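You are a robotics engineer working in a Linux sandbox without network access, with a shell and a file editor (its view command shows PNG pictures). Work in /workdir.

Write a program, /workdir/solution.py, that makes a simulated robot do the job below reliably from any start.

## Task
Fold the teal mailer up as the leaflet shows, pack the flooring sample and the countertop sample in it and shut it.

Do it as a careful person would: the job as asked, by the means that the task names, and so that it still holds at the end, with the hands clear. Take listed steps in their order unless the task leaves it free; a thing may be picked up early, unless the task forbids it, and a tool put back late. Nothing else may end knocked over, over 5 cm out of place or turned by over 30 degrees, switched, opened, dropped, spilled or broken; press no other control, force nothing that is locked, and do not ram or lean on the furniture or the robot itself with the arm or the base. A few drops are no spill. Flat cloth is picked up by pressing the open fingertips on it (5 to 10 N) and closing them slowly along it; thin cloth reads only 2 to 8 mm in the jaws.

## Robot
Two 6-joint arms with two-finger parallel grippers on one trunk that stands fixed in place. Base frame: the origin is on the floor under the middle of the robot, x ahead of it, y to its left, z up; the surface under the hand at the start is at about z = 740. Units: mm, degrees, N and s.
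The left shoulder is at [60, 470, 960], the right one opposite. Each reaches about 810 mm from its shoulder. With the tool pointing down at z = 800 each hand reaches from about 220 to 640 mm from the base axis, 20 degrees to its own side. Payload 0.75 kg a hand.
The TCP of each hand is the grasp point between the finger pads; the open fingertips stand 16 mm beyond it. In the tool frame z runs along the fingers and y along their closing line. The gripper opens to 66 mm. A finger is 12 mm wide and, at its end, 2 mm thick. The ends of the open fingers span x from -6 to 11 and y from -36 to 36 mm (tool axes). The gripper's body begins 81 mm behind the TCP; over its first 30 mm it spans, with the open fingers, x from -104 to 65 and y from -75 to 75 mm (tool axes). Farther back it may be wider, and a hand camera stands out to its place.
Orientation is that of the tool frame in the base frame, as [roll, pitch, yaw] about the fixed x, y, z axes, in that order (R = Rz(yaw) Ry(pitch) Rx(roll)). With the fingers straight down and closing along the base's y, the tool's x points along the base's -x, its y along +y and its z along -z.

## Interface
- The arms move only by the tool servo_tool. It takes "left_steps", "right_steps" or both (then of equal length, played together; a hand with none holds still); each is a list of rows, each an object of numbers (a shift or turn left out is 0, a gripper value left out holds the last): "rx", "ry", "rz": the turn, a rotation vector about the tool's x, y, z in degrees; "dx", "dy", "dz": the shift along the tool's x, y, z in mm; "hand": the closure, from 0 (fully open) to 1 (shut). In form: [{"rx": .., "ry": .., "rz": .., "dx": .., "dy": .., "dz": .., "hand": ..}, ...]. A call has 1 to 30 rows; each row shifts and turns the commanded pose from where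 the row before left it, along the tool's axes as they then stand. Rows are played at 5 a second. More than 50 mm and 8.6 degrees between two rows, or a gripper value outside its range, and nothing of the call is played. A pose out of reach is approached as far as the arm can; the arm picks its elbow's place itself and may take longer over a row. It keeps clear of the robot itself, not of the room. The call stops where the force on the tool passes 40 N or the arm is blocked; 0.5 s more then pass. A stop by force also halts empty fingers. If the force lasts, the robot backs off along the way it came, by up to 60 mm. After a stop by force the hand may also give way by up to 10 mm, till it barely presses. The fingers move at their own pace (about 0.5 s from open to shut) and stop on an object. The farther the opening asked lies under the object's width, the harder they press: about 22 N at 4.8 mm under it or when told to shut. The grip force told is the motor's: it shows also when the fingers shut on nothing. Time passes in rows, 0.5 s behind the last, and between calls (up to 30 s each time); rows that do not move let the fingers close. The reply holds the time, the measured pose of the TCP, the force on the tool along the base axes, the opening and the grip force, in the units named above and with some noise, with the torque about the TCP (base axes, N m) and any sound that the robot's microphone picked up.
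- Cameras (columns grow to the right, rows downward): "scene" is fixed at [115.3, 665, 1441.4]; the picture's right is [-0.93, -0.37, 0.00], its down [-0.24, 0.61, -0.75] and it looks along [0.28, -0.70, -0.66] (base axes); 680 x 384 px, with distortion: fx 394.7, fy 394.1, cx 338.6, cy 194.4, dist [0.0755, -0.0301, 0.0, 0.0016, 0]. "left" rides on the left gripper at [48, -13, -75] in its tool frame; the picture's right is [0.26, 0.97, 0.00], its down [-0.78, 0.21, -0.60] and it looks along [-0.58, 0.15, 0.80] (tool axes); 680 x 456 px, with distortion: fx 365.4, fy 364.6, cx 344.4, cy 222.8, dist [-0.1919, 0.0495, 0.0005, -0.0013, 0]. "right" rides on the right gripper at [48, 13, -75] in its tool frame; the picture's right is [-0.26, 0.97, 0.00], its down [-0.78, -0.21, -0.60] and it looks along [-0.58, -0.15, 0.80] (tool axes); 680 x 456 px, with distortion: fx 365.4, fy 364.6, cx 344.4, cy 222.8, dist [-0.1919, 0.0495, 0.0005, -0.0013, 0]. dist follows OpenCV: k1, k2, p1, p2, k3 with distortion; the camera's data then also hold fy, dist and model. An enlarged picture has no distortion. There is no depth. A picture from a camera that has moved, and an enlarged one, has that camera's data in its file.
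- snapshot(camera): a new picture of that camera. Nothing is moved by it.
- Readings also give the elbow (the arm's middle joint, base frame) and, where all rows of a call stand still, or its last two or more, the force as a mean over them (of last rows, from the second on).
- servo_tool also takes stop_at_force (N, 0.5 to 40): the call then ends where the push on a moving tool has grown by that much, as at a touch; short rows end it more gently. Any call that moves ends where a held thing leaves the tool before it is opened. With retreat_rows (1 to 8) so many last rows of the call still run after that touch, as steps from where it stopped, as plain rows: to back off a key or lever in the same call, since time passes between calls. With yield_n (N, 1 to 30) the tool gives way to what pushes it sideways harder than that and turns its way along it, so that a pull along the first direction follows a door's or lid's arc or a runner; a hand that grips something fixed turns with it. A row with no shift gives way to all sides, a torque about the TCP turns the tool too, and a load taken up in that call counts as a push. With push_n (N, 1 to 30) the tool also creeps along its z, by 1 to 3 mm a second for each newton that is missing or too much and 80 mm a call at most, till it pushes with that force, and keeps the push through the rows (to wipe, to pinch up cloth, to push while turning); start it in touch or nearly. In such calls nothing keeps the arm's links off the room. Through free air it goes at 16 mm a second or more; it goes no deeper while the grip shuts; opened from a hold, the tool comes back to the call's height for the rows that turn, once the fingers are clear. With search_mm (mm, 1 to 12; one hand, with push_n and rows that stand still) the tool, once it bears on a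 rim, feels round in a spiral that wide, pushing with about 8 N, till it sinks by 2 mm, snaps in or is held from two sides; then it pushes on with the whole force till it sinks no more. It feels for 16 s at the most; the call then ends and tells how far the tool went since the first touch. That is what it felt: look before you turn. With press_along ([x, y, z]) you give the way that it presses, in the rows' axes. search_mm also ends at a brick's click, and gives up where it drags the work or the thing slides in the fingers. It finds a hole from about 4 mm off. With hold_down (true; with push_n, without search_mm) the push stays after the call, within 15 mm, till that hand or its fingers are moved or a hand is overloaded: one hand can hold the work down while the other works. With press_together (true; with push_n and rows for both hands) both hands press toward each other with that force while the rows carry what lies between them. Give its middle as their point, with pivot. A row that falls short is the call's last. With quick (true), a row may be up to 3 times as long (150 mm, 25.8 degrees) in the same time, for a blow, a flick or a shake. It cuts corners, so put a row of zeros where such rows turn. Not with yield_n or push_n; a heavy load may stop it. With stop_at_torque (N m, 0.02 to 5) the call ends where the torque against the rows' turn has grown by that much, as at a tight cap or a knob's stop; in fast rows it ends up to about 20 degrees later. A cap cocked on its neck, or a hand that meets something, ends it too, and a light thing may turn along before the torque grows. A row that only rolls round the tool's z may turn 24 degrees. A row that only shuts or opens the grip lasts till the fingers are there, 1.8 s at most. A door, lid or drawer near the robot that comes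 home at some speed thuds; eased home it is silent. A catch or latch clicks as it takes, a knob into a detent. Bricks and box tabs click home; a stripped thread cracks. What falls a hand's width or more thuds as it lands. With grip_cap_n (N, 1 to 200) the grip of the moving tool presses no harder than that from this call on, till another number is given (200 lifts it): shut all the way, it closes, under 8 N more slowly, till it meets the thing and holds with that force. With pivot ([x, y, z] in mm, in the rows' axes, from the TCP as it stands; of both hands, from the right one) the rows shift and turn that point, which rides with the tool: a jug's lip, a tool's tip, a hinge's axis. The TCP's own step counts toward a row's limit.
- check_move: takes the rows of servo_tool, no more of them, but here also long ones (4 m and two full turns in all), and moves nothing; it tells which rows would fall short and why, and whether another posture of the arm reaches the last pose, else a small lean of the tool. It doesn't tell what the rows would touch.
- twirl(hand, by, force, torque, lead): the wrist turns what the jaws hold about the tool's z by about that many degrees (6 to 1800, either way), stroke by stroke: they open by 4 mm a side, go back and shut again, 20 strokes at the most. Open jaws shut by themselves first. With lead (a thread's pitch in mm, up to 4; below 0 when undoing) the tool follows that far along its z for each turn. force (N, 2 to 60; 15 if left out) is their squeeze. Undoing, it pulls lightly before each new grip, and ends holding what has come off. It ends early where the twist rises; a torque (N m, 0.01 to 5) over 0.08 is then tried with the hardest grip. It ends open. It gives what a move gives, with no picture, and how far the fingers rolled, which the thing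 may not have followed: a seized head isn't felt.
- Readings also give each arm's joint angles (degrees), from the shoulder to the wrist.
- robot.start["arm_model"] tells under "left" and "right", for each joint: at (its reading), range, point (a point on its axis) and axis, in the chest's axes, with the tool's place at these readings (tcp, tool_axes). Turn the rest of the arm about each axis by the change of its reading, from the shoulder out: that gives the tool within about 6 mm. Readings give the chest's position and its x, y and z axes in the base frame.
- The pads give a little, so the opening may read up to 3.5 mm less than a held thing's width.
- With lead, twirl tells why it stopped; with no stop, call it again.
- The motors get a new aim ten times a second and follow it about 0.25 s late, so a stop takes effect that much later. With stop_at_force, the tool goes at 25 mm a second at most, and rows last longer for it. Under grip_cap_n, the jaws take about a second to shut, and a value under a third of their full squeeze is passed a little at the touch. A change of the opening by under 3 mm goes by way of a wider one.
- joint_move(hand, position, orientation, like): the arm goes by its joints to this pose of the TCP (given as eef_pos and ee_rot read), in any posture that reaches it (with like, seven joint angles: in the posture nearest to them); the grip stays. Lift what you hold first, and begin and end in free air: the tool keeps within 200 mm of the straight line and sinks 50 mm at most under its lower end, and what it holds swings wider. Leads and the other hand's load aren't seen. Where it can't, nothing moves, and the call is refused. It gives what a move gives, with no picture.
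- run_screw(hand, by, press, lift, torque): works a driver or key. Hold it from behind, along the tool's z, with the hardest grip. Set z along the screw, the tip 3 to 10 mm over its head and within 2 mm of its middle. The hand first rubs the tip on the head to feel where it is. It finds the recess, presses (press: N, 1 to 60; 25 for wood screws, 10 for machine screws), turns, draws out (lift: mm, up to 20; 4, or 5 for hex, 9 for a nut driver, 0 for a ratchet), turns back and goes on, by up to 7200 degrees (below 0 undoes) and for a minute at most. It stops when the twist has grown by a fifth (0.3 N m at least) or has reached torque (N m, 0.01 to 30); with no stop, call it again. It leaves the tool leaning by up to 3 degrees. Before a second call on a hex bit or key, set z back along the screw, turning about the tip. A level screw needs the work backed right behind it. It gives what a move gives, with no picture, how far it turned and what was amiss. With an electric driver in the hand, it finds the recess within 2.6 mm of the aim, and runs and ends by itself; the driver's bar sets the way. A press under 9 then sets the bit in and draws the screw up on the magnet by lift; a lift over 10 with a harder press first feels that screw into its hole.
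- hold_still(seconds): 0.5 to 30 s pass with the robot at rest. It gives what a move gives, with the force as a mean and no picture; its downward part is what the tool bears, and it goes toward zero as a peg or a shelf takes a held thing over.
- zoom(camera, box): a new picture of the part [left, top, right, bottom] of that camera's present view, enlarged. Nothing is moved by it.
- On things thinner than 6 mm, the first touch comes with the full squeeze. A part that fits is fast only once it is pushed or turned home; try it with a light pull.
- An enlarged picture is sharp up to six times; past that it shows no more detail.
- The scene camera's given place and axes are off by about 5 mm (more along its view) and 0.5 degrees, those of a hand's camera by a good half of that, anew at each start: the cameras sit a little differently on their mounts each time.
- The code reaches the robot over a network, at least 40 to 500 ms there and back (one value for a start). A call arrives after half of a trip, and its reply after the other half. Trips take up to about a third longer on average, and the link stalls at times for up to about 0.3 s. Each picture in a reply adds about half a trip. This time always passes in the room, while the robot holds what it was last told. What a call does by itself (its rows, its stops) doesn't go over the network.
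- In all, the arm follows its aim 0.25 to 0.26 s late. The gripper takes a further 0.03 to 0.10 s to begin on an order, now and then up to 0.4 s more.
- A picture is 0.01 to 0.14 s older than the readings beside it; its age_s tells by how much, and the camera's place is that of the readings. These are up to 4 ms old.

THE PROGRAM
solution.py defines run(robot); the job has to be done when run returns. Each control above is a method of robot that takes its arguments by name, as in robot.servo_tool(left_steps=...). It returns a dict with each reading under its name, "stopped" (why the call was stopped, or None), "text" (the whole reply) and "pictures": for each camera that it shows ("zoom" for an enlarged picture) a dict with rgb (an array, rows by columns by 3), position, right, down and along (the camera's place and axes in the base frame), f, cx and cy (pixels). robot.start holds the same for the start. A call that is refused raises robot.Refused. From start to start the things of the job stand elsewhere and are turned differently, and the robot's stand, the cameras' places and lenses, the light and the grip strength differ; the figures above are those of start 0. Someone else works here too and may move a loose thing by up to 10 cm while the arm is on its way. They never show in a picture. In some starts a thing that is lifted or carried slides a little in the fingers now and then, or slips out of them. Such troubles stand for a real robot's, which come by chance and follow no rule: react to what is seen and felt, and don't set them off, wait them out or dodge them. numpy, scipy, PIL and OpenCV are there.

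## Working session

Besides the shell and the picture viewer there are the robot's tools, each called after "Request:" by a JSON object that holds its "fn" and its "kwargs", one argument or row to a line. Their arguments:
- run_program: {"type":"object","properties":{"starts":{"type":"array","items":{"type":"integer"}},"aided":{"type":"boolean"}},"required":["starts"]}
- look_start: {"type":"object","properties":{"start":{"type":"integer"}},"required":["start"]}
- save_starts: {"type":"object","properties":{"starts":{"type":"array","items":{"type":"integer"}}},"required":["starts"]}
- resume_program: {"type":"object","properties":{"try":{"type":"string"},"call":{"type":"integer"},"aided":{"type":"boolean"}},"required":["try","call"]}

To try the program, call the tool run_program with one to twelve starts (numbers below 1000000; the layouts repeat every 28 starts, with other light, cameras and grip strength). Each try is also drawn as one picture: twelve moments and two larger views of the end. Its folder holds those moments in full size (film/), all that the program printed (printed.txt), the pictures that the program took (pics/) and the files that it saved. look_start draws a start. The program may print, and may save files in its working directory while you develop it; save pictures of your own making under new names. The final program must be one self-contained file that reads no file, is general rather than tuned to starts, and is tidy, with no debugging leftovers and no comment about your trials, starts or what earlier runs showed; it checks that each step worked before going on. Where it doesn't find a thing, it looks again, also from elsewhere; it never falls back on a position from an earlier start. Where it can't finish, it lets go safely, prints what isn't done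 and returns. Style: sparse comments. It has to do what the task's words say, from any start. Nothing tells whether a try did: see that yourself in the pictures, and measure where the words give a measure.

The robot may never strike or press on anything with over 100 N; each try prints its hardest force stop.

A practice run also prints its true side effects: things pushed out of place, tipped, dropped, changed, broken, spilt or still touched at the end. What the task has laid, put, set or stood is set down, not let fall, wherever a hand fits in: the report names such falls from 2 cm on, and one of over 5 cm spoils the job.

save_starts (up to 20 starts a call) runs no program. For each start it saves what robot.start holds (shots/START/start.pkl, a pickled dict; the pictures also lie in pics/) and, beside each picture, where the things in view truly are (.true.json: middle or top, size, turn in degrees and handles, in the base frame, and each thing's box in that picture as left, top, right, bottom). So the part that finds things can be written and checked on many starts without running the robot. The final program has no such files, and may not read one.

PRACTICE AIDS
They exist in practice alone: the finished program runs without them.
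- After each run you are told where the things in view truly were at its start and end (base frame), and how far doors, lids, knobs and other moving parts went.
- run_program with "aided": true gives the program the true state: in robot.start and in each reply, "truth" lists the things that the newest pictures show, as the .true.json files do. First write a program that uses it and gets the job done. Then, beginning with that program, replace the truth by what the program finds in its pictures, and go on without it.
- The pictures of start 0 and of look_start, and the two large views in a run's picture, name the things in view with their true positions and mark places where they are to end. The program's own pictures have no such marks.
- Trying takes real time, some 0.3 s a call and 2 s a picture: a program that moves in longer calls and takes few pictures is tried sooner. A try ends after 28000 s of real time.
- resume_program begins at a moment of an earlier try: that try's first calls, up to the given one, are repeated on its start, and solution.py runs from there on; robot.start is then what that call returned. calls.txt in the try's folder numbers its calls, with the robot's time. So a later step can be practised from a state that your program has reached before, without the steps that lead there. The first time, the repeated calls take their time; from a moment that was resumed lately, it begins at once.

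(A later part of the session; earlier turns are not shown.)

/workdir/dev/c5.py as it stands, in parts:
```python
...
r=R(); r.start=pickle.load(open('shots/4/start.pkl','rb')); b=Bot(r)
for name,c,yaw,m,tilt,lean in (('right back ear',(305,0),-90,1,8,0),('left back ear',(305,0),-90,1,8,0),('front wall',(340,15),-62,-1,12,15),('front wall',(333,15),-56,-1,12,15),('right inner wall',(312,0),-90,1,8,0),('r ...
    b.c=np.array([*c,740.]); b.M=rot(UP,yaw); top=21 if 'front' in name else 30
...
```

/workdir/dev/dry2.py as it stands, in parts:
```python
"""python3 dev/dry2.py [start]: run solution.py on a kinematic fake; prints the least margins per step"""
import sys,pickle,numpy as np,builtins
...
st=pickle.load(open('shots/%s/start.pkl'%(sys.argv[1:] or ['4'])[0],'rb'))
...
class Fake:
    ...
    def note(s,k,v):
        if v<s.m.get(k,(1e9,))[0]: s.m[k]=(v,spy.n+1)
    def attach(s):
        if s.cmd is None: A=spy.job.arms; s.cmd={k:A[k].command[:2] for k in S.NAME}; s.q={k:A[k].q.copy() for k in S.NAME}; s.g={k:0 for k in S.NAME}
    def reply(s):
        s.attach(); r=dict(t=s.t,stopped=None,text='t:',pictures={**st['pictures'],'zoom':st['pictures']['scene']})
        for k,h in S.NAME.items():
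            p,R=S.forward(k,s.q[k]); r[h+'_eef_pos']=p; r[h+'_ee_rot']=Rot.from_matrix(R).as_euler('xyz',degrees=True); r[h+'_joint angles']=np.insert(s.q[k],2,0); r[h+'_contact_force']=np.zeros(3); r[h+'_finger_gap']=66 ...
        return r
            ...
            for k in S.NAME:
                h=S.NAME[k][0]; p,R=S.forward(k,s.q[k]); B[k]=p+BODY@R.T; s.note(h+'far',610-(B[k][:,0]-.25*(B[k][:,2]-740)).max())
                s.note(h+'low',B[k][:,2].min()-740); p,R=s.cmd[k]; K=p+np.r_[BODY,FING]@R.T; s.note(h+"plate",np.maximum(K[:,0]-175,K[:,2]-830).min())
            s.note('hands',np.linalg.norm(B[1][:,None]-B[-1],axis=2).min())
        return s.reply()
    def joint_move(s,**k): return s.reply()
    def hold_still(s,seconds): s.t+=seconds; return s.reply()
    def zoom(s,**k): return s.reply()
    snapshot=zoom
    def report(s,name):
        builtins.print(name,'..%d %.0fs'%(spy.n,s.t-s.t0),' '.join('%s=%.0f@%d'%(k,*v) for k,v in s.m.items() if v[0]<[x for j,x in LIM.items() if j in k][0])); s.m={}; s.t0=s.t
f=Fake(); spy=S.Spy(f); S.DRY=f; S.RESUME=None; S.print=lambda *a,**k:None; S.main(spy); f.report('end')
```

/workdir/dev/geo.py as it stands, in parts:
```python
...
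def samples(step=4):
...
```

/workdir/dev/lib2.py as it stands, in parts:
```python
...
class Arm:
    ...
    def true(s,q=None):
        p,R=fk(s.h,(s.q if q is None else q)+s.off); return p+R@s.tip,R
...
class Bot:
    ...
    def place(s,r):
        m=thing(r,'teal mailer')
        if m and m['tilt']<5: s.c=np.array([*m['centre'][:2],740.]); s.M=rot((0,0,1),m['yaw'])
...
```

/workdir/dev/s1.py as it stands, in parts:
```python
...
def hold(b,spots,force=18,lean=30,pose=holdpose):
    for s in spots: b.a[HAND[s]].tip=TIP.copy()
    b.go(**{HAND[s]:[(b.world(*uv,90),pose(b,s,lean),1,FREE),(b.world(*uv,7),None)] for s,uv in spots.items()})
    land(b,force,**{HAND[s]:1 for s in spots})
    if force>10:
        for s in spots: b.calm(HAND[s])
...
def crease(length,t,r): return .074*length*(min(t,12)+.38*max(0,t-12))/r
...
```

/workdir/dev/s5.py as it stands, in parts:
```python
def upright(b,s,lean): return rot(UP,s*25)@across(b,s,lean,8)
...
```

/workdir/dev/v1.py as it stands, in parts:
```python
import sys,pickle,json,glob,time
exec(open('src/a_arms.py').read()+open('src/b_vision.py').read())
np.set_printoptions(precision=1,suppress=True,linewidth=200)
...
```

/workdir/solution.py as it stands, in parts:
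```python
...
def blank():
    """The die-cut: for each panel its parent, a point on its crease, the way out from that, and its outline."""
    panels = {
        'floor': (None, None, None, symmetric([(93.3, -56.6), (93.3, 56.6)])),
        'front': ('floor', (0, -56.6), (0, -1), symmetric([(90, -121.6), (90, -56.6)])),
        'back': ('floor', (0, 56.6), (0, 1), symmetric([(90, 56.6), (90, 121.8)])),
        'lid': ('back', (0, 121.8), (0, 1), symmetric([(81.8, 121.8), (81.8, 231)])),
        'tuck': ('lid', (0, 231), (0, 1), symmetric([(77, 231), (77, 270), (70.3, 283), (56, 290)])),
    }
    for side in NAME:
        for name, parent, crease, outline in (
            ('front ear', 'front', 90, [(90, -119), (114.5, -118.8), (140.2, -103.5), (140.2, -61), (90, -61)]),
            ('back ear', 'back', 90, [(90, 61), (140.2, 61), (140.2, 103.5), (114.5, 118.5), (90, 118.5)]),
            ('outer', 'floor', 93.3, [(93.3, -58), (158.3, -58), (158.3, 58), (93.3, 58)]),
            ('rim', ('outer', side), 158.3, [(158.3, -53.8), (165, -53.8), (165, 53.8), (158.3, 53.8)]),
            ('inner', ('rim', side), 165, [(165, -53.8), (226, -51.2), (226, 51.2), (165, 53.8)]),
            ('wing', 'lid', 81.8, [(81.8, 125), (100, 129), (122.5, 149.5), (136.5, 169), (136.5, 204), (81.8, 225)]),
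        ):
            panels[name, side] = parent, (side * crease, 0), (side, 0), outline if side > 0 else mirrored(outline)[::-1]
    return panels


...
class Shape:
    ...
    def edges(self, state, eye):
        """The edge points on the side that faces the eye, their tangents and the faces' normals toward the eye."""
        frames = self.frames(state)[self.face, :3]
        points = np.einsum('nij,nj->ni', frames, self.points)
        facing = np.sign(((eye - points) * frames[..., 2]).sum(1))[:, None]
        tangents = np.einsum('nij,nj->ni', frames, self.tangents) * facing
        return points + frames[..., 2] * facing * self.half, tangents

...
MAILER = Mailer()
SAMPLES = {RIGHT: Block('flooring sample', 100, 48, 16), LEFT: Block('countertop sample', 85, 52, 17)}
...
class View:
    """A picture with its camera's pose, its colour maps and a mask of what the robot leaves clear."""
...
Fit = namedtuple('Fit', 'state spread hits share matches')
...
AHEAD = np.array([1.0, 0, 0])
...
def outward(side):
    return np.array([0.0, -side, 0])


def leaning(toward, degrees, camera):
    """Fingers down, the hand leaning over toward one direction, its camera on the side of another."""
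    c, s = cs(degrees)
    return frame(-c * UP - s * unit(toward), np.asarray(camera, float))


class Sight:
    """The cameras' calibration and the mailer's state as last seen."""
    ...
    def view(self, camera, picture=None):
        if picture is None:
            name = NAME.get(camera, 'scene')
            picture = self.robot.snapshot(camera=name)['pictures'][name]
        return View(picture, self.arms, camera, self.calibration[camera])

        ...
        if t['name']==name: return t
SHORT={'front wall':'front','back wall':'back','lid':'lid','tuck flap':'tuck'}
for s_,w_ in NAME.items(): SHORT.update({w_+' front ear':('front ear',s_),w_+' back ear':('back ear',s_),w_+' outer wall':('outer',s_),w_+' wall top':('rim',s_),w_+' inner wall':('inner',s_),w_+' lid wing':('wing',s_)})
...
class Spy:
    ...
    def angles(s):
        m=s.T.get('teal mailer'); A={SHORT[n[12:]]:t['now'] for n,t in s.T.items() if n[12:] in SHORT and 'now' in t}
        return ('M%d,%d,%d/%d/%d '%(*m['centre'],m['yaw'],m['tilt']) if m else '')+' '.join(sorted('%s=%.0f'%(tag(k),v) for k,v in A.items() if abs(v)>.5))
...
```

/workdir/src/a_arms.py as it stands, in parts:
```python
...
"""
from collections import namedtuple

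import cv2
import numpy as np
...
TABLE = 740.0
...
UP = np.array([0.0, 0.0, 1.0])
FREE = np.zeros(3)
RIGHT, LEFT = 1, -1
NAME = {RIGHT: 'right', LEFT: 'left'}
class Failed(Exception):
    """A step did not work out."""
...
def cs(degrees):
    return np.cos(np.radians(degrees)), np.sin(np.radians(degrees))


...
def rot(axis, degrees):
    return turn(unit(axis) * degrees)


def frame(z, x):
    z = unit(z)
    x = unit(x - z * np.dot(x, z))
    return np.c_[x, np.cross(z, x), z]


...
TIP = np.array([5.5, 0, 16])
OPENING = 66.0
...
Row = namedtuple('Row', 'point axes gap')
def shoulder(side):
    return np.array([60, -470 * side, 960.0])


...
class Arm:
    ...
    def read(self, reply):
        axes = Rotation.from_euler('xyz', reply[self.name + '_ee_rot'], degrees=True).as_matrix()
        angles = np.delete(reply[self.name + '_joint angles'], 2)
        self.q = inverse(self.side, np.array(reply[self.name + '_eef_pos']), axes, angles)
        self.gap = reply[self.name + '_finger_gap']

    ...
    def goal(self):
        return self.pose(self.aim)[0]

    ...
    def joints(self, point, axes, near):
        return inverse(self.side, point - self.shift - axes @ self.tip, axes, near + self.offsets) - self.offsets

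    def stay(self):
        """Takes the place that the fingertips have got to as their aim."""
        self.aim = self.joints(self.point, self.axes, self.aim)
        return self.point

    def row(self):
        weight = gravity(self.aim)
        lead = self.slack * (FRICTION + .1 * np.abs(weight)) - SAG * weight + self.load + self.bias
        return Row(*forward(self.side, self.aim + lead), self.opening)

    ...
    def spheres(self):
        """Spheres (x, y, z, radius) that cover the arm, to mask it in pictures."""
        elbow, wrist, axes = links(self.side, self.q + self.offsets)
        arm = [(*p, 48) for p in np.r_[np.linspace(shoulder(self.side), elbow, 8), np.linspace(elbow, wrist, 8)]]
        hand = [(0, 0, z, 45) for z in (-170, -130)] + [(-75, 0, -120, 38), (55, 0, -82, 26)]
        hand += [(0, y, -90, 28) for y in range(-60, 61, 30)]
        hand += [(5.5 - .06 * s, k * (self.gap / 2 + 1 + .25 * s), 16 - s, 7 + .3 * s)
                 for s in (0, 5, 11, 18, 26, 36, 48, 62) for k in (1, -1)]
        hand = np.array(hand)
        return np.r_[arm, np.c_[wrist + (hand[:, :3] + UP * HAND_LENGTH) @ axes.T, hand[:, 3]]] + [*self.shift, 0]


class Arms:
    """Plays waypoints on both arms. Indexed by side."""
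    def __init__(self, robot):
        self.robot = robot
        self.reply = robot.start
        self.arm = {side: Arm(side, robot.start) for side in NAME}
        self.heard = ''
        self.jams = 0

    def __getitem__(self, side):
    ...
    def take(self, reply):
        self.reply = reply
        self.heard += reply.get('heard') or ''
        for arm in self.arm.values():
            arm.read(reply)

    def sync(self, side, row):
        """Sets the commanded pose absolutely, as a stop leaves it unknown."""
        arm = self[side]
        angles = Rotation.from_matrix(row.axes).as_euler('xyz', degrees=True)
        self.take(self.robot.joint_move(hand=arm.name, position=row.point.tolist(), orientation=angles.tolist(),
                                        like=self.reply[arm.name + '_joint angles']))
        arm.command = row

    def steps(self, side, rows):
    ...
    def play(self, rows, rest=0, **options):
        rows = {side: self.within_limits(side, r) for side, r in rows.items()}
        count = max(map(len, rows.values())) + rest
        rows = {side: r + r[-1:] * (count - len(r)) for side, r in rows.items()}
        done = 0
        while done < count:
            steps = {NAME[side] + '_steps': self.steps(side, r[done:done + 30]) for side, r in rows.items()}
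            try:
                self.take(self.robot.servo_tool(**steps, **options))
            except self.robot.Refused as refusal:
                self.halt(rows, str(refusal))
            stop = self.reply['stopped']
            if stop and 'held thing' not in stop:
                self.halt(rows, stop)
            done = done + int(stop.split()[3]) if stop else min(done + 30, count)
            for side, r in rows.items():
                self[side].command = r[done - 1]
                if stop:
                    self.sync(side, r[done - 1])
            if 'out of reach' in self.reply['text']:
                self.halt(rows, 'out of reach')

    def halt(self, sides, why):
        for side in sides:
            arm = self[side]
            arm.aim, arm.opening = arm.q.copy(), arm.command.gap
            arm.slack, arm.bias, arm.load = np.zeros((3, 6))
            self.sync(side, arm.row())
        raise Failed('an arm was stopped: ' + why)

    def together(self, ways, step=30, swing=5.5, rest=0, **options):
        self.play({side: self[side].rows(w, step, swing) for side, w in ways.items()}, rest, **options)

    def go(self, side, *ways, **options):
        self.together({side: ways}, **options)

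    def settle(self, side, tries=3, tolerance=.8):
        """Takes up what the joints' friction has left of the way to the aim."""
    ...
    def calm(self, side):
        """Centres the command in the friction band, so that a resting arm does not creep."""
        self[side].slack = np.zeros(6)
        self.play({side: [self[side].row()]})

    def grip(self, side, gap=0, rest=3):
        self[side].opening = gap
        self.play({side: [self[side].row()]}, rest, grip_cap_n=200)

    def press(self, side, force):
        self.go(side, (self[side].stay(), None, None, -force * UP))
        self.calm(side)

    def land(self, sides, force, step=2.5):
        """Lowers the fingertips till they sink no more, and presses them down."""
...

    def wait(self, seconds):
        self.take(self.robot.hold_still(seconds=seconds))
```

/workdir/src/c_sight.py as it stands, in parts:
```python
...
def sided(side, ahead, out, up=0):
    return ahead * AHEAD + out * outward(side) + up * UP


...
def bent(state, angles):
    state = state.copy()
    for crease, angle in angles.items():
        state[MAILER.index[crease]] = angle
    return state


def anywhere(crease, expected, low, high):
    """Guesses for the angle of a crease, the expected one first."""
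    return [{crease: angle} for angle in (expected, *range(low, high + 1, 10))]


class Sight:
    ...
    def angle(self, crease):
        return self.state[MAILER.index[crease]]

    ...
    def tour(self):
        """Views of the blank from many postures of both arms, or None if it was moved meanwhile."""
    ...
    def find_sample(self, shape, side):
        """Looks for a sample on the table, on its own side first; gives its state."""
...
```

```bash
cd /workdir && python3 - <<'E'
s=open('src/a_arms.py').read()
s=s.replace("self.halt(rows, ","self.halt(")
s=s.replace('''    def halt(self, sides, why):
        for side in sides:
            arm = self[side]
''','''    def halt(self, why):
        for side, arm in self.arm.items():
''')
s=s.replace('''        self.take(self.robot.joint_move(hand=arm.name, position=row.point.tolist(), orientation=angles.tolist(),
                                        like=self.reply[arm.name + '_joint angles']))
        arm.command = row
''','''        with suppress(self.robot.Refused):
            self.take(self.robot.joint_move(hand=arm.name, position=row.point.tolist(), orientation=angles.tolist(),
                                            like=self.reply[arm.name + '_joint angles']))
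        arm.command = row
''')
s=s.replace("from collections import namedtuple\n","from collections import namedtuple\nfrom contextlib import suppress\n")
s=s.replace("        self.jams = 0\n","")
s=s.replace('''    def wait(self, seconds):''','''    def release(self, side, gap=30, back=70):
        """Opens the fingers and draws them back."""
        arm = self[side]
        point = arm.goal
        self.go(side, (point, None, None, FREE), (point, None, gap), (point,), (point,), (point - arm.axes[:, 2] * back,))

    def lift(self, *sides, height=90):
        self.together({side: [(self[side].goal + 3 * UP, None, None, FREE), (np.r_[self[side].goal[:2], TABLE + height],)]
                       for side in sides})

    def wait(self, seconds):''')
open('src/a_arms.py','w').write(s)
E
cat > src/d_job.py <<'E'


# ---------------------------------------------------------------- the job

HALF_DEPTH, WALL, LID = 56.6, 65.2, 109.2
# Where the mailer is put (x, y, yaw) so that the hands can get at a part of it.
FOR_EARS, FOR_FRONT, FOR_LID = (310, 0, -90), (333, 15, -56), (335, 0, -90)
FOR_SIDE = {RIGHT: (305, 25, -75), LEFT: (305, -15, -105)}
# The blank sweeps the table this far to either side.
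WORK_WIDTH = 275


def crease_force(length, angle, radius):
    """About what it takes to bend a crease of that length, at that distance from it."""
    return .074 * length * (min(angle, 12) + .38 * max(0, angle - 12)) / radius


class Flap:
    """A flap that lies on the table, and the open hand that works on it with one finger."""

    def __init__(self, job, crease, lean, camera):
        if crease == 'front':
            self.side, hinge, out, toward, self.length, self.width = RIGHT, (55, -HALF_DEPTH), -job.v, job.u, 65, 180
        else:
            self.side = crease[1]
            u, v, self.length, self.width = {'back ear': (90, 82, 50.2, 60), 'inner': (165, 0, 61, 107)}[crease[0]]
            hinge, out, toward = (self.side * u, v), self.side * job.u, -job.v
        self.hinge, self.out = job.at(*hinge, 0), out
        self.level = leaning(toward, lean, camera * toward)
        corner = TIP[0] + 5 * camera * np.sign(lean)
        self.outer_tip = np.array([corner, np.sign(self.level[:, 1] @ out) * OPENING / 2, TIP[2]])

    def at(self, out, z):
        return self.hinge + out * self.out + z * UP

    def axes(self, tilt):
        return rot(np.cross(UP, self.out), tilt) @ self.level


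class Job(Sight):

    def __init__(self, robot):
        super().__init__(robot)
        self.samples = {}

    # ------------------------------------------------------------ the mailer's frame

    @property
    def u(self):
        return np.array([*cs(self.state[5]), 0])

    @property
    def v(self):
        return np.cross(UP, self.u)

    def at(self, u, v, z):
        return np.r_[self.state[:2], TABLE + z] + u * self.u + v * self.v

    def across(self, side, lean, tilt=0):
        """A hand that closes along v and leans to its side."""
        return rot(self.u, tilt) @ leaning(side * self.u, lean, -side * self.u)

    def along(self, lean, tilt=0):
        """A hand that closes along u and leans toward the front."""
        return rot(self.v, tilt) @ leaning(-self.v, lean, -self.v)

    def lies_at(self, place, within):
        return np.linalg.norm((self.state[[0, 1, 5]] - place) * (1, 1, 2)) < within

    def way_to(self, place, point):
        """The points that one on the mailer passes, and the turns so far, as the mailer slides to a place."""
        shift, spin = np.r_[place[:2] - self.state[:2], 0], place[2] - self.state[5]
        middle, count = self.at(0, 0, 0), int(2 + abs(spin) / 8)
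        return [(middle + shift * t + rot(UP, spin * t) @ (point - middle), rot(UP, spin * t))
                for t in np.arange(1, count + 1) / count]

    # ------------------------------------------------------------ trying and checking

    def until(self, what, action, done, tries=4):
        for _ in range(tries):
            try:
                action()
            except Failed:
                self.withdraw(LEFT, RIGHT)
            if done():
                return
        raise Failed(f'could not {what}')

    def withdraw(self, *sides):
        for side in sides:
            arm = self.arms[side]
            with suppress(Failed):
                if arm.point[2] < TABLE + 150:
                    self.arms.release(side, min(OPENING, arm.gap + 25), 50)
                    self.arms.lift(side, height=max(130, arm.goal[2] - TABLE))
        self.rest(*sides)

    def still_there(self):
        """A last look before a hand closes in."""
        if self.look() > 25:
            raise Failed('the mailer was moved')

    def stands(self, crease, low, high):
        """Looks whether a crease's angle is in the range."""
        self.look(anywhere(crease, (low + high) / 2, 0, 110))
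        return low <= self.angle(crease) <= high

    # ------------------------------------------------------------ moving and holding the mailer

    def press_on(self, spots, force, lean):
        """Puts shut fingers on the blank."""
        for side in spots:
            self.arms[side].tip = TIP
        self.arms.together({side: [(self.at(*spot, 90), leaning(outward(side), lean, -AHEAD), 0, FREE)]
                            for side, spot in spots.items()}, swing=7, rest=1)
        self.still_there()
        self.arms.together({side: [(self.at(*spot, 8),)] for side, spot in spots.items()})
        self.arms.land(spots, force)

    def drag(self, place):
        """Slides the blank on the table with a finger on each side flap."""
        def awkward(side, spot):
            points = [self.at(*spot, 0), self.way_to(place, self.at(*spot, 0))[-1][0]]
            reach = max(np.linalg.norm((p + 55 * outward(side) - shoulder(side))[:2]) for p in points)
            return max(0, reach - 510) / 30 + max(0, 290 - min(p[0] for p in points)) / 20 + abs(spot[0]) / 300

        def slide():
            spots = {side: min(((side * u, v) for u in (125, 195) for v in (30, 0, -30)), key=lambda s: awkward(side, s))
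                     for side in NAME}
            self.press_on(spots, 10, 15)
            self.arms.together({side: [(p, None, None, -15 * UP) for p, _ in self.way_to(place, self.arms[side].point)]
                                for side in NAME}, step=10)
            self.state[[0, 1, 5]] = place
            self.arms.lift(LEFT, RIGHT)
            self.rest(LEFT, RIGHT)

        def arrived():
            self.look()
            return self.lies_at(place, 11)

        if not self.lies_at(place, 14):
            self.until('slide the mailer', slide, arrived, 5)

    def pinch(self, side, force):
        """Shuts the fingers on a wall and holds the mailer down by it."""
        self.arms.grip(side)
        self.arms.press(side, force)

    def hold_front(self, side, u, lean=28):
        self.arms[side].tip = TIP
        axes = self.across(side, lean, 1.5)
        spot = lambda: self.at(side * u, -HALF_DEPTH - 1, 42)
        self.arms.go(side, (spot() + 60 * UP - 30 * axes[:, 2], axes, 42, FREE), swing=7, rest=1)
        self.still_there()
        axes = self.across(side, lean, 1.5)
        self.arms.go(side, (spot() - 35 * axes[:, 2], axes), (spot(),))
        self.arms.settle(side, 1)
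        self.pinch(side, 16)

    def hold_side(self, side):
        self.arms[side].tip = TIP
        spot = self.at(side * 90, 5, 28)
        self.arms.go(side, (spot + 62 * UP, self.along(8, side * 4), 26, FREE), (spot,), step=15)
        self.arms.settle(side, 2)
        self.pinch(side, 10)

    def carry(self, side, place):
        """Slides the mailer with the hand that holds it."""
        arm = self.arms[side]
        self.arms.go(side, *[(p + UP, spin @ arm.axes, None, FREE) for p, spin in self.way_to(place, arm.goal)], step=8, swing=3)
        self.arms.settle(side)
        self.state[[0, 1, 5]] = place
        self.arms.go(side, (arm.stay() - UP, None, 0, -16 * UP))
        self.arms.calm(side)

    # ------------------------------------------------------------ flaps that lie flat

    def pry(self, crease, lean, camera, cap, top=30, rate=2.5):
        """Clamps a flap between one finger at its edge and one behind its crease, and rocks it up."""
        flap = Flap(self, crease, lean, camera)
        side, arms = flap.side, self.arms
        arm = arms[side]
        arm.tip = outer = flap.outer_tip
        inner = outer * (1, -1, 1)
        arms.go(side, (flap.at(flap.length + 9, 70), flap.axes(6), OPENING, FREE), swing=7, rest=1)
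        self.still_there()
        flap = Flap(self, crease, lean, camera)
        arms.go(side, (flap.at(flap.length + 9, 5), flap.axes(6)))
        arms.land([side], 12)
        arm.shift = arm.shift - (arm.point[2] - TABLE) * UP
        edge = arm.point

        # The inner finger's height on the card tells how the hand is really tilted.
        arm.tip, pivot = inner, edge + flap.axes(2.6) @ (inner - outer)
        arms.go(side, (pivot, flap.axes(2.6), None, -12 * UP), (pivot, flap.axes(-1.5)))
        skew = np.degrees((arm.point[2] - TABLE - 2.6) / 67)

        arm.tip = outer
        arms.go(side, (edge, flap.axes(6 + skew), None, -6 * UP), (edge - 18 * flap.out, None, None, -6 * UP - 3 * flap.out), step=5)
        edge = arm.stay()
        self.state[:2] += flap.out[:2] * ((edge - flap.at(flap.length, 0)) @ flap.out)
        arm.tip, pivot = inner, edge + flap.axes(2.6 + skew) @ (inner - outer)
        load = -20.5 * UP - 3.5 * flap.out
        arms.go(side, (pivot, flap.axes(2.6 + skew), None, -12 * UP), (pivot, flap.axes(2 + skew), None, -20.5 * UP))
        arms.go(side, *[(pivot - k * flap.out, None, OPENING - 2 * k, load) for k in range(4)], (pivot - 3 * flap.out, None, 0),
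                rest=2, grip_cap_n=cap)
        arm.tip = inner * (1, (arm.gap + 2) / OPENING, 1)
        pivot = arm.stay()
        arms.go(side, (pivot, flap.axes(-10), None, load), swing=2.5)
        arms.go(side, (pivot, flap.axes(-top), None, load), swing=rate, rest=10)
        arms.go(side, (pivot, None, OPENING, -3 * UP), (pivot, None, None, FREE), (pivot + 15 * UP,), (pivot + 80 * UP, flap.axes(0)))
        arms.grip(side, OPENING, 0)
        self.state = bent(self.state, {crease: .3 * top})

    def fold(self, crease, lean, camera, tilt, end, step, dwell):
        """Gets a finger under a pried flap and folds it far over, as the card springs back."""
        flap = Flap(self, crease, lean, camera)
        side, length, out, axes = flap.side, flap.length, flap.out, flap.axes(tilt)
        self.arms[side].tip = flap.outer_tip
        radius = length - 12
        force = lambda t: crease_force(flap.width, t, radius)
        arc = lambda t, r=radius: flap.at(r * cs(t)[0], 2 + r * cs(t)[1])
        push = lambda t: force(t) * (UP * cs(t)[0] - out * cs(t)[1])
        rising = [(flap.at(length * cs(t)[0] - 2 - cs(tilt)[1] * min(12, t), max(0, length * cs(t)[1] - 12 * cs(tilt)[0])),
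                   None, None, -out * max(7, force(t)) - 2 * UP * (t < 10)) for t in range(4, 76 - tilt, 7)]
        self.arms.go(side, (flap.at(length + 7, 80), axes, OPENING, FREE), (flap.at(length + 7, 2),),
                     (flap.at(length + 6, 0), None, None, -2 * UP), (flap.at(length - 1, 0), None, None, -2 * UP - 3 * out))
        self.arms.go(side, *rising, *[(arc(t), None, None, push(t)) for t in np.linspace(85 - tilt, end, 10)], step=step)
        self.arms.wait(dwell)
        self.arms.go(side, *[(arc(t), None, None, push(t) * max(0, t - 110) / 70) for t in range(end - 16, 79, -15)],
                     (arc(75, length + 8), None, None, FREE), (arc(80, length + 45),), step=20)

    def fold_back_ear(self, side):
        ear = 'back ear', side

        def action():
            self.drag(FOR_EARS)
            if self.angle(ear) < 20:
                self.pry(ear, 15, 1, 8)
            self.press_on({-side: (-side * 50, 10)}, 20, 30)
            self.arms.calm(-side)
            self.fold(ear, 0, 1, 8, 176, 10, 6)
            self.arms.lift(-side)
            self.rest(LEFT, RIGHT)

        self.until(f'fold the {NAME[side]} back ear', action, lambda: self.stands(ear, 85, 115))

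    def fold_front(self):
        ends = iter((152, 156, 158, 160, 160))

        def action():
            self.drag(FOR_FRONT)
            if self.angle('front') < 20:
                self.pry('front', 0, -1, 12, 21, .6)
            self.press_on({LEFT: (-40, 18)}, 23, 35)
            self.arms.calm(LEFT)
            self.fold('front', 5, -1, 12, next(ends), 2.5, 10)
            self.arms.lift(LEFT)
            self.rest(LEFT, RIGHT)

        self.until('fold the front wall', action, lambda: self.stands('front', 82, 100), 5)

    def sweep_front_ear(self, side):
        """Sweeps the ear round to the wall's inside and pinches its crease."""
        self.arms[side].tip = TIP
        axes, radius = self.across(side, 15, 2), 35

        def at(t, gap=None, up=0):
            u, v = radius * np.array(cs(t))
            gap = max(0, v + 10) if gap is None else gap
            return (self.at(side * (90 + u), v - 59 - gap / 2, 31 + up), rot(self.u, np.interp(t, (-10, 50), (-12, 0))) @ axes, gap)

        def push(t):
            return crease_force(60, max(0, t), radius) * (self.v * cs(t)[0] - side * self.u * cs(t)[1]) * (t < 125)

        self.arms.go(side, (*at(-55, 0, 70), FREE), at(-55), swing=7)
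        self.arms.go(side, *[(*at(t), push(t)) for t in (*range(-40, 106, 14), 120, 130, 140)], step=12)
        self.arms.go(side, at(150, 20), at(162, 10), (at(180, 0)[0] + 1.5 * self.v, axes, 0), rest=25)
        self.arms.go(side, at(160, 18), *map(at, (140, 120, 100, 85)), at(85, None, 70), step=15)

    def fold_front_ear(self, side):
        ear = 'front ear', side

        def action():
            self.drag(FOR_EARS)
            self.hold_front(-side, 42)
            self.sweep_front_ear(side)
            self.arms.release(-side, 40)
            self.rest(LEFT, RIGHT)

        self.until(f'fold the {NAME[side]} front ear', action, lambda: self.stands(ear, 85, 115))

    def pry_side(self, side):
        inner = 'inner', side

        def action():
            self.drag(FOR_EARS)
            self.pry(inner, 0, 1, 9)
            self.rest(side)

        self.until(f'lift the {NAME[side]} side flap', action, lambda: self.stands(inner, 4, 25))

    # ------------------------------------------------------------ back and side walls

    def haul_back_wall(self):
        """Pinches the left back ear and swings the wall up by it till the ear meets the floor; keeps hold."""
        arm, start = self.arms[LEFT], max(0, self.angle('back'))
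        arm.tip = TIP
        ear = lambda t: self.at(-87, HALF_DEPTH + 42 * cs(t)[0] - 33 * cs(t)[1], 1.5 + 42 * cs(t)[1] + 33 * cs(t)[0])
        axes = lambda t: self.along(min(t, 88) - 46)
        self.arms.go(LEFT, (ear(start) + 70 * UP, axes(max(35, start)), 30, FREE), (ear(start) + 25 * UP,), (ear(start), axes(start)))
        self.arms.settle(LEFT)
        self.arms.grip(LEFT)
        off = arm.point - ear(start)
        self.arms.go(LEFT, *[(ear(t) + off, axes(t), 0, -UP * np.interp(t, (40, 80), (2, 10))) for t in np.linspace(start, 95, 13)[1:]],
                     step=2.5, swing=2)
        self.arms.calm(LEFT)

    def raise_back_wall(self):
        self.until('take hold of the front wall', lambda: self.hold_front(RIGHT, 40), lambda: self.arms[RIGHT].opening == 0)
        self.carry(RIGHT, FOR_SIDE[RIGHT])
        self.look()
        for _ in range(3):
            self.haul_back_wall()
            if self.stands('back', 84, 100):
                self.arms.release(RIGHT, 40, 90)
                return self.arms.press(LEFT, 19)
            self.arms.release(LEFT)
            self.stands('back', 20, 60)
        raise Failed('could not raise the back wall')

    def ease_back_wall(self, degrees):
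        """Lets the held wall lean out a little, as the side wall's rim must pass inside it."""
        arm, hinge, spin = self.arms[LEFT], self.at(0, HALF_DEPTH, 1.5), rot(self.u, -degrees)
        self.arms.go(LEFT, (hinge + spin @ (arm.stay() - hinge), spin @ arm.axes, None, -7 * UP), step=1.5)
        self.arms.settle(LEFT)
        self.arms.calm(LEFT)
        self.state[MAILER.index['back']] -= degrees

    def lean_lid_back(self):
        """Bends the lid back, so that its wings are out of the side flaps' way."""
        self.arms[RIGHT].tip = TIP
        at = lambda t, u, r, off=0: self.at(u, HALF_DEPTH - r * cs(t)[1] - off * cs(t)[0], 66.7 + r * cs(t)[0] - off * cs(t)[1])
        for _ in range(3):
            self.arms.go(RIGHT, (at(15, 65, 145), self.along(22, 30), 0, FREE), (at(8, -5, 145),), swing=7)
            self.arms.go(RIGHT, *[(at(t, -5, 150, 6),) for t in np.linspace(0, -60, 8)], step=7, rest=20)
            self.arms.go(RIGHT, *[(at(t, -5, 145, 6),) for t in np.linspace(-60, -15, 4)], (at(0, 95, 150),), step=15)
            self.rest(RIGHT)
            self.look(anywhere('lid', -32, -60, 10))
            if self.angle('lid') < -20:
                return
        raise Failed('could not bend the lid back')

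    def beside(self, side, finger, lean, u, z, tilt, gap, inward=0, down=0):
        """A waypoint that has the outer (1) or the inner (-1) fingertip at (u, z) beside or in the mailer."""
        c, s = finger * gap / 2 * np.array(cs(tilt))
        return self.at(side * (u - c), -8, z + s), self.along(lean, side * tilt), gap, -inward * side * self.u - down * UP

    def lift_side(self, side):
        """Gets a finger under the side flap and creases the outer wall upright."""
        self.arms[side].tip = TIP
        at = lambda u, z, tilt, inward=0: self.beside(side, 1, 0, u, z, tilt, OPENING, inward)

        def arc(t):
            radius = np.interp(t, (0, 45), (122, 106))
            return at(95 + radius * cs(t)[0], 4 + radius * cs(t)[1], 45, 2 * cs(t)[1])

        self.arms.go(side, at(240, 110, 30), at(240, 25, 45), at(238, 5, 45), swing=7)
        self.arms.go(side, *map(arc, (0, 8, 16, 24, 32, 42, 52, 62, 72, 82, 92)), step=6)
        self.arms.wait(4)
        self.arms.go(side, arc(70), arc(50), at(200, 75, 45), at(235, 90, 40), step=12)

    def roll_side(self, side):
        """Rolls the inner wall over the ears and down, and works its tabs into their slots."""
        arms, arm = self.arms, self.arms[side]
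        arm.tip = TIP
        at = lambda *way: self.beside(side, -1, 8, *way)
        arms.go(side, at(215, 110, 35, 20), at(205, 66, 35, 20))
        arms.go(side, at(175, 68, 35, 20), at(150, 84, 35, 25), at(122, 97, 30, 33), at(96, 101, 24, 42, 2), step=6)
        arms.go(side, at(80, 99, 22, 42, 2, 1), at(70, 90, 22, 34, 2, 2), at(67, 78, 20, 30, 2, 2), at(66, 66, 20, 29, 2, 3),
                at(66, 54, 16, 28, 2, 3), at(66, 46, 12, 28, 2, 3), step=4)
        # The rim's crease has to take a set, or it holds the tabs up.
        arms.wait(18)
        gaps = (*range(29, 13, -1), *np.arange(13, 5.9, -.5))
        arms.go(side, at(64, 26, 0, 30, 2, 2), *[at(94 - g, np.interp(g, (6, 14, 30), (16, 20, 24)), 0, g) for g in gaps], step=3, rest=2)
        wall = np.r_[arm.point[:2], arm.goal[2]]
        arms.go(side, *[(wall - .4 * k * UP, None, 6 + .3 * k) for k in range(20)])
        rim = np.r_[wall[:2], TABLE + 69] - 2.5 * side * self.u
        arms.go(side, (wall, None, 20), (rim + 12 * UP,), (rim + 12 * UP, None, 0), (rim + 3 * UP,), step=12)
        arms.settle(side, 2)
        arms.go(side, *[(rim - 2 * UP, None, None, -force * UP) for force in (4, 12, 20, 25)], rest=4)
        arms.go(side, (rim, None, None, FREE), (rim + 30 * UP,))

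    def look_at_side(self, side, *expected):
        chain = [(name, side) for name in ('outer', 'rim', 'inner')]
        shapes = [expected, (0, 0, 0), (0, 0, 10), (86, 94, 86)] + [(a, b, b) for a in (30, 50, 70) for b in (5, 30, 55)]
        self.look([dict(zip(chain, angles)) for angles in shapes])
        return [self.angle(crease) for crease in chain]

    def fold_side(self, side):
        """The other hand holds the mailer throughout."""
        for _ in range(5):
            try:
                if self.angle(('outer', side)) < 20:
                    self.lift_side(side)
                    if self.look_at_side(side, 48, 0, 12)[0] < 20:
                        self.pry(('inner', side), 0, 1, 9)
                        continue
                self.arms.heard = ''
                self.roll_side(side)
            except Failed:
                self.withdraw(side)
            self.rest(side)
            outer, rim, inner = self.look_at_side(side, 86, 94, 86)
            if 'click' in self.arms.heard and outer > 75 and rim + inner > 150:
                self.state = bent(self.state, {('front ear', side): 90, ('back ear', side): 90})
                return
        raise Failed(f'could not lock the {NAME[side]} side wall')

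    def fold_right_side(self):
        self.ease_back_wall(4)
        self.fold_side(RIGHT)

    def fold_left_side(self):
        self.hold_side(RIGHT)
        self.arms.release(LEFT, 26, 90)
        self.rest(LEFT, out=300)
        self.carry(RIGHT, FOR_SIDE[LEFT])
        self.look()
        self.fold_side(LEFT)
        self.carry(RIGHT, FOR_LID)
        self.arms.release(RIGHT, 26, 90)
        self.rest(RIGHT)
        self.look()

    # ------------------------------------------------------------ samples

    def grasp(self, shape, state):
        """Takes a sample from the table across its width; gives the hand."""
        side = RIGHT if state[1] < 0 else LEFT
        arm = self.arms[side]
        arm.tip = TIP
        spot = lambda: np.r_[state[:2], TABLE + 7]
        ways = [frame(-UP, np.array([*cs(state[5] + half), 0])) for half in (0, 180)]
        axes = min(ways, key=lambda a: abs(arm.joints(spot(), a, np.array([40, 30, 70, 0, 60, 0.0]))[5] - 20))
        self.arms.go(side, (spot() + 100 * UP + 40 * axes[:, 0], axes, OPENING, FREE), swing=7, rest=2)
        fit = self.fit_sample(shape, [self.view(side)], state)
        if fit.share < .6 or fit.hits < 15:
            raise Failed(f'the {shape.name} was moved')
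        axes, state = rot(UP, fit.state[5] - state[5]) @ axes, fit.state
        self.arms.go(side, (spot() + 25 * UP, axes))
        self.arms.settle(side, 2)
        self.arms.go(side, (spot(),), step=8)
        self.arms.grip(side)
        self.holds(side, shape)
        return side

    def holds(self, side, shape):
        if abs(self.arms[side].gap + 1 - shape.width) > 4:
            raise Failed(f'the {shape.name} is not in the fingers')

    def set_down(self, side, shape, spot):
        """Lowers the held sample till it rests, with its underside at about that spot, and lets go."""
        arm = self.arms[side]
        self.arms.settle(side, 2)
        self.arms.go(side, (spot + 13 * UP,), step=8)
        self.holds(side, shape)
        self.arms.land([side], 2)
        self.arms.release(side, shape.width + 7, 100)

    def move_sample(self, shape, side, what, deliver):
        """Finds, grasps and delivers a sample, anew if it was moved or has slipped."""
        for _ in range(4):
            try:
                state = self.samples.pop(shape.name, None)
                return deliver(self.grasp(shape, self.find_sample(shape, side) if state is None else state))
            except Failed:
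                self.withdraw(LEFT, RIGHT)
        raise Failed(f'could not {what} the {shape.name}')

    def clear_table(self):
        """Moves aside a sample that lies where the blank will be swung."""
        for home, shape in SAMPLES.items():
            state = self.samples[shape.name] = self.find_sample(shape, home)

            def park(side):
                arm = self.arms[side]
                spot = sided(side, np.clip(arm.goal[0], 300, 470), WORK_WIDTH + shape.width / 2 + 5, TABLE)
                axes = frame(-UP, AHEAD * np.sign(arm.axes[0, 0]))
                self.arms.go(side, (arm.goal + 20 * UP,), (spot + 27 * UP, axes), step=15)
                self.set_down(side, shape, spot)
                self.samples[shape.name] = np.r_[spot, 0, 0, 0]

            if np.abs(shape.edges(state, UP)[0][:, 1]).min() < WORK_WIDTH:
                self.move_sample(shape, home, 'move', park)
            self.rest(LEFT, RIGHT)
        self.look()

    def pack(self):
        floor = 3
        for home, shape in SAMPLES.items():
            def lay_in(side):
                arm, spot = self.arms[side], self.at(0, 3, floor)
                axes = self.across(side, 0)
                self.arms.go(side, (arm.goal + 25 * UP,), step=15)
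                self.arms.go(side, (self.at(side * 190, -10, 32), axes), step=25)
                self.holds(side, shape)
                self.still_there()
                spot = self.at(0, 3, floor)
                self.arms.go(side, (self.at(side * 180, 0, 92), self.across(side, 0)), (self.at(0, 3, 92),), step=20)
                self.set_down(side, shape, spot)
                self.rest(side)

            self.move_sample(shape, home, 'pack', lay_in)
            floor += shape.height

    # ------------------------------------------------------------ lid

    def lid_axes(self, angle):
        """The way out along the lid and its inner normal, at an angle from upright toward shut."""
        c, s = cs(angle)
        return c * UP - s * self.v, -c * self.v - s * UP

    def on_lid(self, angle, u, out, inward=0):
        along, normal = self.lid_axes(angle)
        return self.at(u, HALF_DEPTH + WALL * cs(self.angle('back'))[0], 66.5) + out * along + inward * normal

    def bend_tuck(self):
        """Pinches the tuck flap from the side and rolls it over."""
        self.arms[RIGHT].tip = TIP
        c, s = cs(72)

        def at(angle, bend, back=0):
            along = self.lid_axes(angle + bend)[0]
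            axes = frame(-c * along - s * self.u, along)
            return self.on_lid(angle, 52, LID) + 36 * along - back * axes[:, 2], axes

        lid = lambda: self.angle('back') + self.angle('lid') - 90
        self.arms.go(RIGHT, (*at(lid(), self.angle('tuck'), 75), OPENING, FREE), swing=7, rest=1)
        self.still_there()
        self.arms.go(RIGHT, at(lid(), self.angle('tuck')))
        self.arms.grip(RIGHT)
        self.arms.go(RIGHT, *map(at, np.linspace(lid(), -5, 9), np.linspace(self.angle('tuck'), 112, 9)), step=6, swing=4)
        self.arms.wait(6)
        self.arms.go(RIGHT, at(-5, 95), at(-5, 80), at(-5, 68), (*at(-5, 68), 40), at(-5, 68), at(-5, 68, 75), step=15)
        self.state = bent(self.state, {'lid': -8})
        self.rest(RIGHT)

    def fold_tuck(self):
        def done():
            self.look(anywhere('lid', -8, -50, 20), anywhere('tuck', 62, 0, 90))
            return self.angle('tuck') > 48

        self.until('fold the tuck flap', self.bend_tuck, done)

    def sweep_wing(self, side):
        """Sweeps a wing round to the lid's inside and pinches its crease."""
        self.arms[side].tip = TIP
        along, (c, s) = self.lid_axes(-5)[0], cs(60)
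        axes = frame(-c * along - s * side * self.u, along)

        def at(t, gap=OPENING, radius=42, back=0):
            u, inward = radius * np.array(cs(t))
            return self.on_lid(-5, side * (81.8 + u), 56, inward + 2 - gap / 2) - back * axes[:, 2], axes, gap

        self.arms.go(side, (*at(-45, back=70), FREE), at(-45), swing=7)
        self.arms.go(side, *map(at, (-25, -5, 15, 30, 45, 60, 75, 90)), *[at(t, 42 * cs(t)[1] + 12) for t in (105, 120, 135)], step=10)
        self.arms.go(side, at(150, 24, 38), at(165, 12, 35), at(180, 0, 33), rest=25)
        self.arms.go(side, at(160, 22, 36), at(140, 42), at(120, 55), at(100, 62), at(85, back=70), step=15)

    def fold_wing(self, side):
        def action():
            self.hold_front(-side, 10, 20)
            self.sweep_wing(side)
            self.arms.release(-side)
            self.rest(LEFT, RIGHT)

        self.until(f'fold the {NAME[side]} wing', action, lambda: self.stands(('wing', side), 85, 115))

    def push_lid_shut(self):
        """One open hand: its far finger brings the lid down, its near one steers the tuck flap in."""
        self.arms[RIGHT].tip = TIP
        hinge = HALF_DEPTH + WALL * cs(self.angle('back'))[0]

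        def at(v, z, lean=8, tilt=0):
            c, s = OPENING / 2 * np.array(cs(tilt))
            return self.at(0, v + c, z + s), self.across(LEFT, -lean, tilt), OPENING

        arc = lambda t, r=125: at(hinge - r * cs(t)[1], 66.5 + r * cs(t)[0], np.interp(t, (0, 50), (25, 8)))
        self.rest(LEFT, out=300)
        self.arms.go(RIGHT, (*at(20, 230, 30), FREE), at(70, 222, 30), arc(-10, 140), arc(-10, 130))
        self.arms.settle(RIGHT)
        self.arms.go(RIGHT, *map(arc, (0, 10, 20, 30, 40, 50, 55)), step=5)
        self.arms.settle(RIGHT)
        self.arms.go(RIGHT, *[(*at(v, z), -2 * UP) for v, z in ((-41, 120), (-41, 105), (-39, 92), (-38, 84), (-41, 78), (-50, 73))],
                     (*at(-50, 78, 8, -10), -10 * UP), step=2.5)
        self.arms.wait(8)
        self.arms.lift(RIGHT, height=140)
        self.rest(LEFT, RIGHT)

    def shut(self):
        def done():
            self.state = bent(self.state, {'tuck': 82})
            self.look(anywhere('lid', 97, -20, 90))
            return self.angle('back') + self.angle('lid') > 174

        self.until('shut the lid', self.push_lid_shut, done, 2)

    def steps(self):
        return [('finding the mailer', self.calibrate),
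                ('making room', self.clear_table),
                ('right back ear', lambda: self.fold_back_ear(RIGHT)),
                ('left back ear', lambda: self.fold_back_ear(LEFT)),
                ('front wall', self.fold_front),
                ('right front ear', lambda: self.fold_front_ear(RIGHT)),
                ('left front ear', lambda: self.fold_front_ear(LEFT)),
                ('prying the right side flap', lambda: self.pry_side(RIGHT)),
                ('prying the left side flap', lambda: self.pry_side(LEFT)),
                ('back wall', self.raise_back_wall),
                ('leaning the lid back', self.lean_lid_back),
                ('right side wall', self.fold_right_side),
                ('left side wall', self.fold_left_side),
                ('packing the samples', self.pack),
                ('tuck flap', self.fold_tuck),
                ('right wing', lambda: self.fold_wing(RIGHT)),
                ('left wing', lambda: self.fold_wing(LEFT)),
                ('shutting the lid', self.shut)]


def run(robot):
    job = Job(robot)
    steps = job.steps()
    for number, (_, step) in enumerate(steps):
        try:
            step()
        except Failed as why:
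            with suppress(Failed):
                job.withdraw(LEFT, RIGHT)
            print(f'Stopped: {why}. Not done:', ', '.join(name for name, _ in steps[number:]))
            return
    print('The mailer is folded, packed and shut.')
E
cat > dev/over.py <<'E'


# ================= development overlay =================
import pickle,time,traceback,sys,zlib,base64
np.set_printoptions(precision=1,suppress=True,linewidth=200)
LOG=[]; DRY=False; RESUME=None; FIRST=0; LAST=99
class Spy:
    """counts calls, logs the truth, hides it from the program"""
    def __init__(s,robot):
        s.r=robot; s.start=robot.start; s.Refused=robot.Refused; s.n=0; s.moved=0; s.t=robot.start.get('t',0); s.T={}; s.job=None; s.see(robot.start)
    def see(s,r):
        s.t=r.get('t',s.t); s.T={t['name']:t for t in r.get('truth') or []}
    def where(s):
        f=sys._getframe(2); o=[]
        while f and f.f_code.co_name!='run': o.append((f.f_code.co_name,f.f_lineno)); f=f.f_back
        return o[::-1]
    def __getattr__(s,name):
        def call(**k):
            try: r=getattr(s.r,name)(**k)
            except s.Refused as e: s.n+=1; LOG.append(('refused',s.n,str(e),s.where())); raise
            s.n+=1; s.see(r); j=s.job
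            if not j or DRY: return r
            if name in('snapshot','zoom'):
                p=dict(next(iter(r['pictures'].values()))); p['rgb']=cv2.imencode('.jpg',p['rgb'],[1,93])[1]
                LOG.append(('pic',s.n,k['camera'],p,{h:(a.q.copy(),a.gap) for h,a in j.arms.arm.items()},j.state.copy(),{k:v.copy() for k,v in j.calibration.items()},s.T,s.where()))
            else:
                if name=='servo_tool': s.moved=s.n
                for a in j.arms.arm.values(): a.read(r)
                LOG.append(('move',s.n,s.t,name,[h for h in NAME if NAME[h]+'_steps' in k],{h:(a.point,a.goal,a.axes,a.gap,np.array(r[a.name+'_contact_force']),a.q.copy(),a.shift.copy()) for h,a in j.arms.arm.items()},j.state.copy(),s.T,s.where(),r.get('stopped'),r.get('heard'),r['text'] if r.get('stopped') or 'reach' in r['text'] else ''))
            return r
        return call
def dump(j):
    sc=dict(vars(j.scene),maps=None,clear=np.zeros(j.scene.clear.shape,bool))
    return base64.b85encode(zlib.compress(pickle.dumps(({k:v for k,v in vars(j).items() if k not in('robot','arms','scene')},{h:dict(vars(a),command=tuple(a.command)) for h,a in j.arms.arm.items()},sc))))
def restore(spy):
    spy.n,blob=RESUME; V,A,sc=pickle.loads(zlib.decompress(base64.b85decode(blob))); j=Job.__new__(Job); vars(j).update(V); j.robot=spy; j.arms=Arms(spy); j.scene=View.__new__(View); vars(j.scene).update(sc)
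    for h,a in j.arms.arm.items(): vars(a).update(A[h]); a.command=Row(*a.command); DRY or a.read(spy.start)
    return j
_fit=Sight.fit; _sample=Sight.fit_sample; _init=Failed.__init__
def fit(s,*a):
    f=_fit(s,*a); LOG.append(('fit',s.robot.n,f.state.copy(),f.spread,f.hits,f.share,[(len(m.index),m.tried) for m in f.matches])); return f
def fit_sample(s,shape,*a):
    f=_sample(s,shape,*a); LOG.append(('sample',s.robot.n,shape.name,f.state.copy(),f.hits,f.share)); return f
def init(s,why): _init(s,why); LOG.append(('failed',SPY[0].n,why)); DRY and DRY.failed(why)
Sight.fit=fit; Sight.fit_sample=fit_sample; Failed.__init__=init; SPY=[]
def run(robot):
    t0=time.time(); spy=robot if isinstance(robot,Spy) else Spy(robot); SPY.append(spy); name=''
    try:
        j=spy.job=restore(spy) if RESUME else Job(spy)
        for k,(name,step) in list(enumerate(j.steps()))[FIRST:LAST+1]:
            LOG.append(('step',spy.n,k,name,spy.moved,dump(j))); step()
            if DRY: DRY.report(name)
        LOG.append(('step',spy.n,k+1,'end',spy.moved,dump(j)))
    except Failed as e:
        print('FAILED',name,e)
        if DRY: raise
    except Exception as e:
        print('CRASH',repr(e),[(f.name,f.lineno) for f in traceback.extract_tb(e.__traceback__)][1:])
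        if DRY: raise
    finally:
        print('real',round(time.time()-t0),'t',round(spy.t))
        if not DRY: pickle.dump(LOG,open('log.pkl','wb'))
E
cat > dev/mk.py <<'E'
"""mk.py [last step] | mk.py first last try [extra.py]: builds solution.py with the overlay"""
import sys,os,pickle
a=sys.argv[1:]; s=''.join(open('src/'+f).read() for f in sorted(os.listdir('src')) if f.endswith('.py'))
if a==['final']: open('solution.py','w').write(s); sys.exit()
s+=open('dev/over.py').read()
if len(a)==1: s+='LAST=%s\n'%a[0]
if len(a)>2:
    l=[l for l in pickle.load(open('runs/%s/log.pkl'%a[2],'rb')) if l[0]=='step' and l[2]==int(a[0])][0]
    s+='FIRST=%s; LAST=%s; RESUME=%r\n'%(a[0],a[1],(l[4],l[5])); print('resume',a[2],'call',l[4])
    for f in a[3:]: s+=open(f).read()
open('solution.py','w').write(s)
E
python3 - <<'E'
s=open('dev/dry2.py').read()
s=s[:s.index("f=Fake()")]
s=s.replace("    def report(s,name):","    def failed(s,why): builtins.print('   Failed:',why,spy.where()[-4:])\n    def report(s,name):")
s=s.replace("s.attach(); r=dict(","if spy.job is None: return dict(pictures=st['pictures'])\n        s.attach(); r=dict(")
s=s.replace("else 60. if s.cap else 2.","else 60. if s.cap else 49. if 'sample' in str(spy.where()) else 2.")
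s=s.replace("r=dict(t=s.t,","r=dict(heard='click',t=s.t,")
s=s.replace("s.m[k]=(v,spy.n+1)","s.m[k]=(v,'%s:%d'%[w for w in spy.where() if w[1]>LINE and w[0] not in('call','<lambda>','servo_tool')][-1])")
s=s.replace("'%s=%.0f@%d'","'%s=%.0f@%s'")
s+='''
import json,glob
T={}
for p in glob.glob('shots/%s/pics/*.true.json'%(sys.argv[1:] or ['4'])[0]):
    t=json.load(open(p)); T.update({x['name']:x for x in (t if isinstance(t,list) else t.get('things',t))})
LINE=S.Sight.__init__.__code__.co_firstlineno
def look(s,*guesses):
    for g in guesses: s.state=S.bent(s.state,g[0])
    return 0
def calibrate(s):
    m=T['teal mailer']; s.state[[0,1,5]]=*m['centre'][:2],m['yaw']; s.rest(-1,1); s.outline=lambda v:S.Fit(s.state,0,0,0,0); s.tour()
S.Sight.look=look; S.Sight.calibrate=calibrate; S.Sight.view=lambda s,c:getattr(s,'scene',None) or S.View(st['pictures']['scene'],s.arms,0,np.zeros(6)); S.Sight.zoomed=lambda *a:None
S.search=lambda shape,*a:np.r_[T[shape.name]['centre'][:2],740,0,0,T[shape.name]['yaw']]
S.Sight.fit_sample=lambda s,shape,v,state:S.Fit(state,0,100*(len(v)==1 and 'grasp' in str(spy.where()) or len(v)>2),1,0)
f=Fake(); spy=S.Spy(f); S.DRY=f; S.run(spy)
'''
open('dev/dry2.py','w').write(s)
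E
python3 dev/mk.py && python3 dev/dry2.py 4
```

```text
finding the mailer ..25 75s 
CRASH AttributeError("Can't get local object 'calibrate.<locals>.<lambda>'") [('dump', 1473)]
real 1 t 75Traceback (most recent call last):
  File "/workdir/dev/dry2.py", line 64, in <module>
    f=Fake(); spy=S.Spy(f); S.DRY=f; S.run(spy)
                                     ~~~~~^^^^^
  File "/workdir/solution.py", line 1490, in run
    LOG.append(('step',spy.n,k,name,spy.moved,dump(j))); step()
                                              ~~~~^^^
  File "/workdir/solution.py", line 1473, in dump
    return base64.b85encode(zlib.compress(pickle.dumps(({k:v for k,v in vars(j).items() if k not in('robot','arms','scene')},{h:dict(vars(a),command=tuple(a.command)) for h,a in j.arms.arm.items()},sc))))
                                          ~~~~~~~~~~~~^^^^^^^^^^^^^^^^^^^^^^^^^^^^^^^^^^^^^^^^^^^^^^^^^^^^^^^^^^^^^^^^^^^^^^^^^^^^^^^^^^^^^^^^^^^^^^^^^^^^^^^^^^^^^^^^^^^^^^^^^^^^^^^^^^^^^^^^^^^^^^^^^^^^
AttributeError: Can't get local object 'calibrate.<locals>.<lambda>'
```

```bash
cd /workdir && sed -i 's/ s.outline=lambda v:S.Fit(s.state,0,0,0,0); s.tour()/ s.tour()/; s/^S.Sight.look=look;/S.Sight.outline=lambda s,v:S.Fit(s.state,0,0,0,0); S.Sight.look=look;/' dev/dry2.py && python3 dev/dry2.py 4; wc -l solution.py
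```

```text
finding the mailer ..25 75s 
making room ..33 36s 
right back ear ..71 72s hands=26@fold:1028 rlim2=9@pry:1008
left back ear ..99 56s hands=26@fold:1028 llim2=11@pry:1008
front wall ..139 94s llow=29@press_on:916 hands=25@fold:1026
right front ear ..160 56s rplate=-1@sweep_front_ear:1074 lplate=4@pinch:945
left front ear ..171 38s rplate=4@pinch:945 lplate=-1@sweep_front_ear:1074
prying the right side flap ..186 27s 
prying the left side flap ..201 28s 
back wall ..217 38s rplate=4@pinch:945 lplate=6@raise_back_wall:1125 llim2=10@haul_back_wall:1111
leaning the lid back ..222 24s rreach=22@lean_lid_back:1144 lplate=8@lean_lid_back:1143
right side wall ..240 75s lplate=14@ease_back_wall:1133 hands=13@roll_side:1183
left side wall ..270 103s lplate=17@hold_side:961 hands=21@roll_side:1183
packing the samples ..312 76s 
tuck flap ..321 36s 
right wing ..333 41s lplate=19@pinch:945
left wing ..345 41s rplate=19@pinch:945
shutting the lid ..354 33s rreach=24@push_lid_shut:1389
real 12 t 948
1501 solution.py
```

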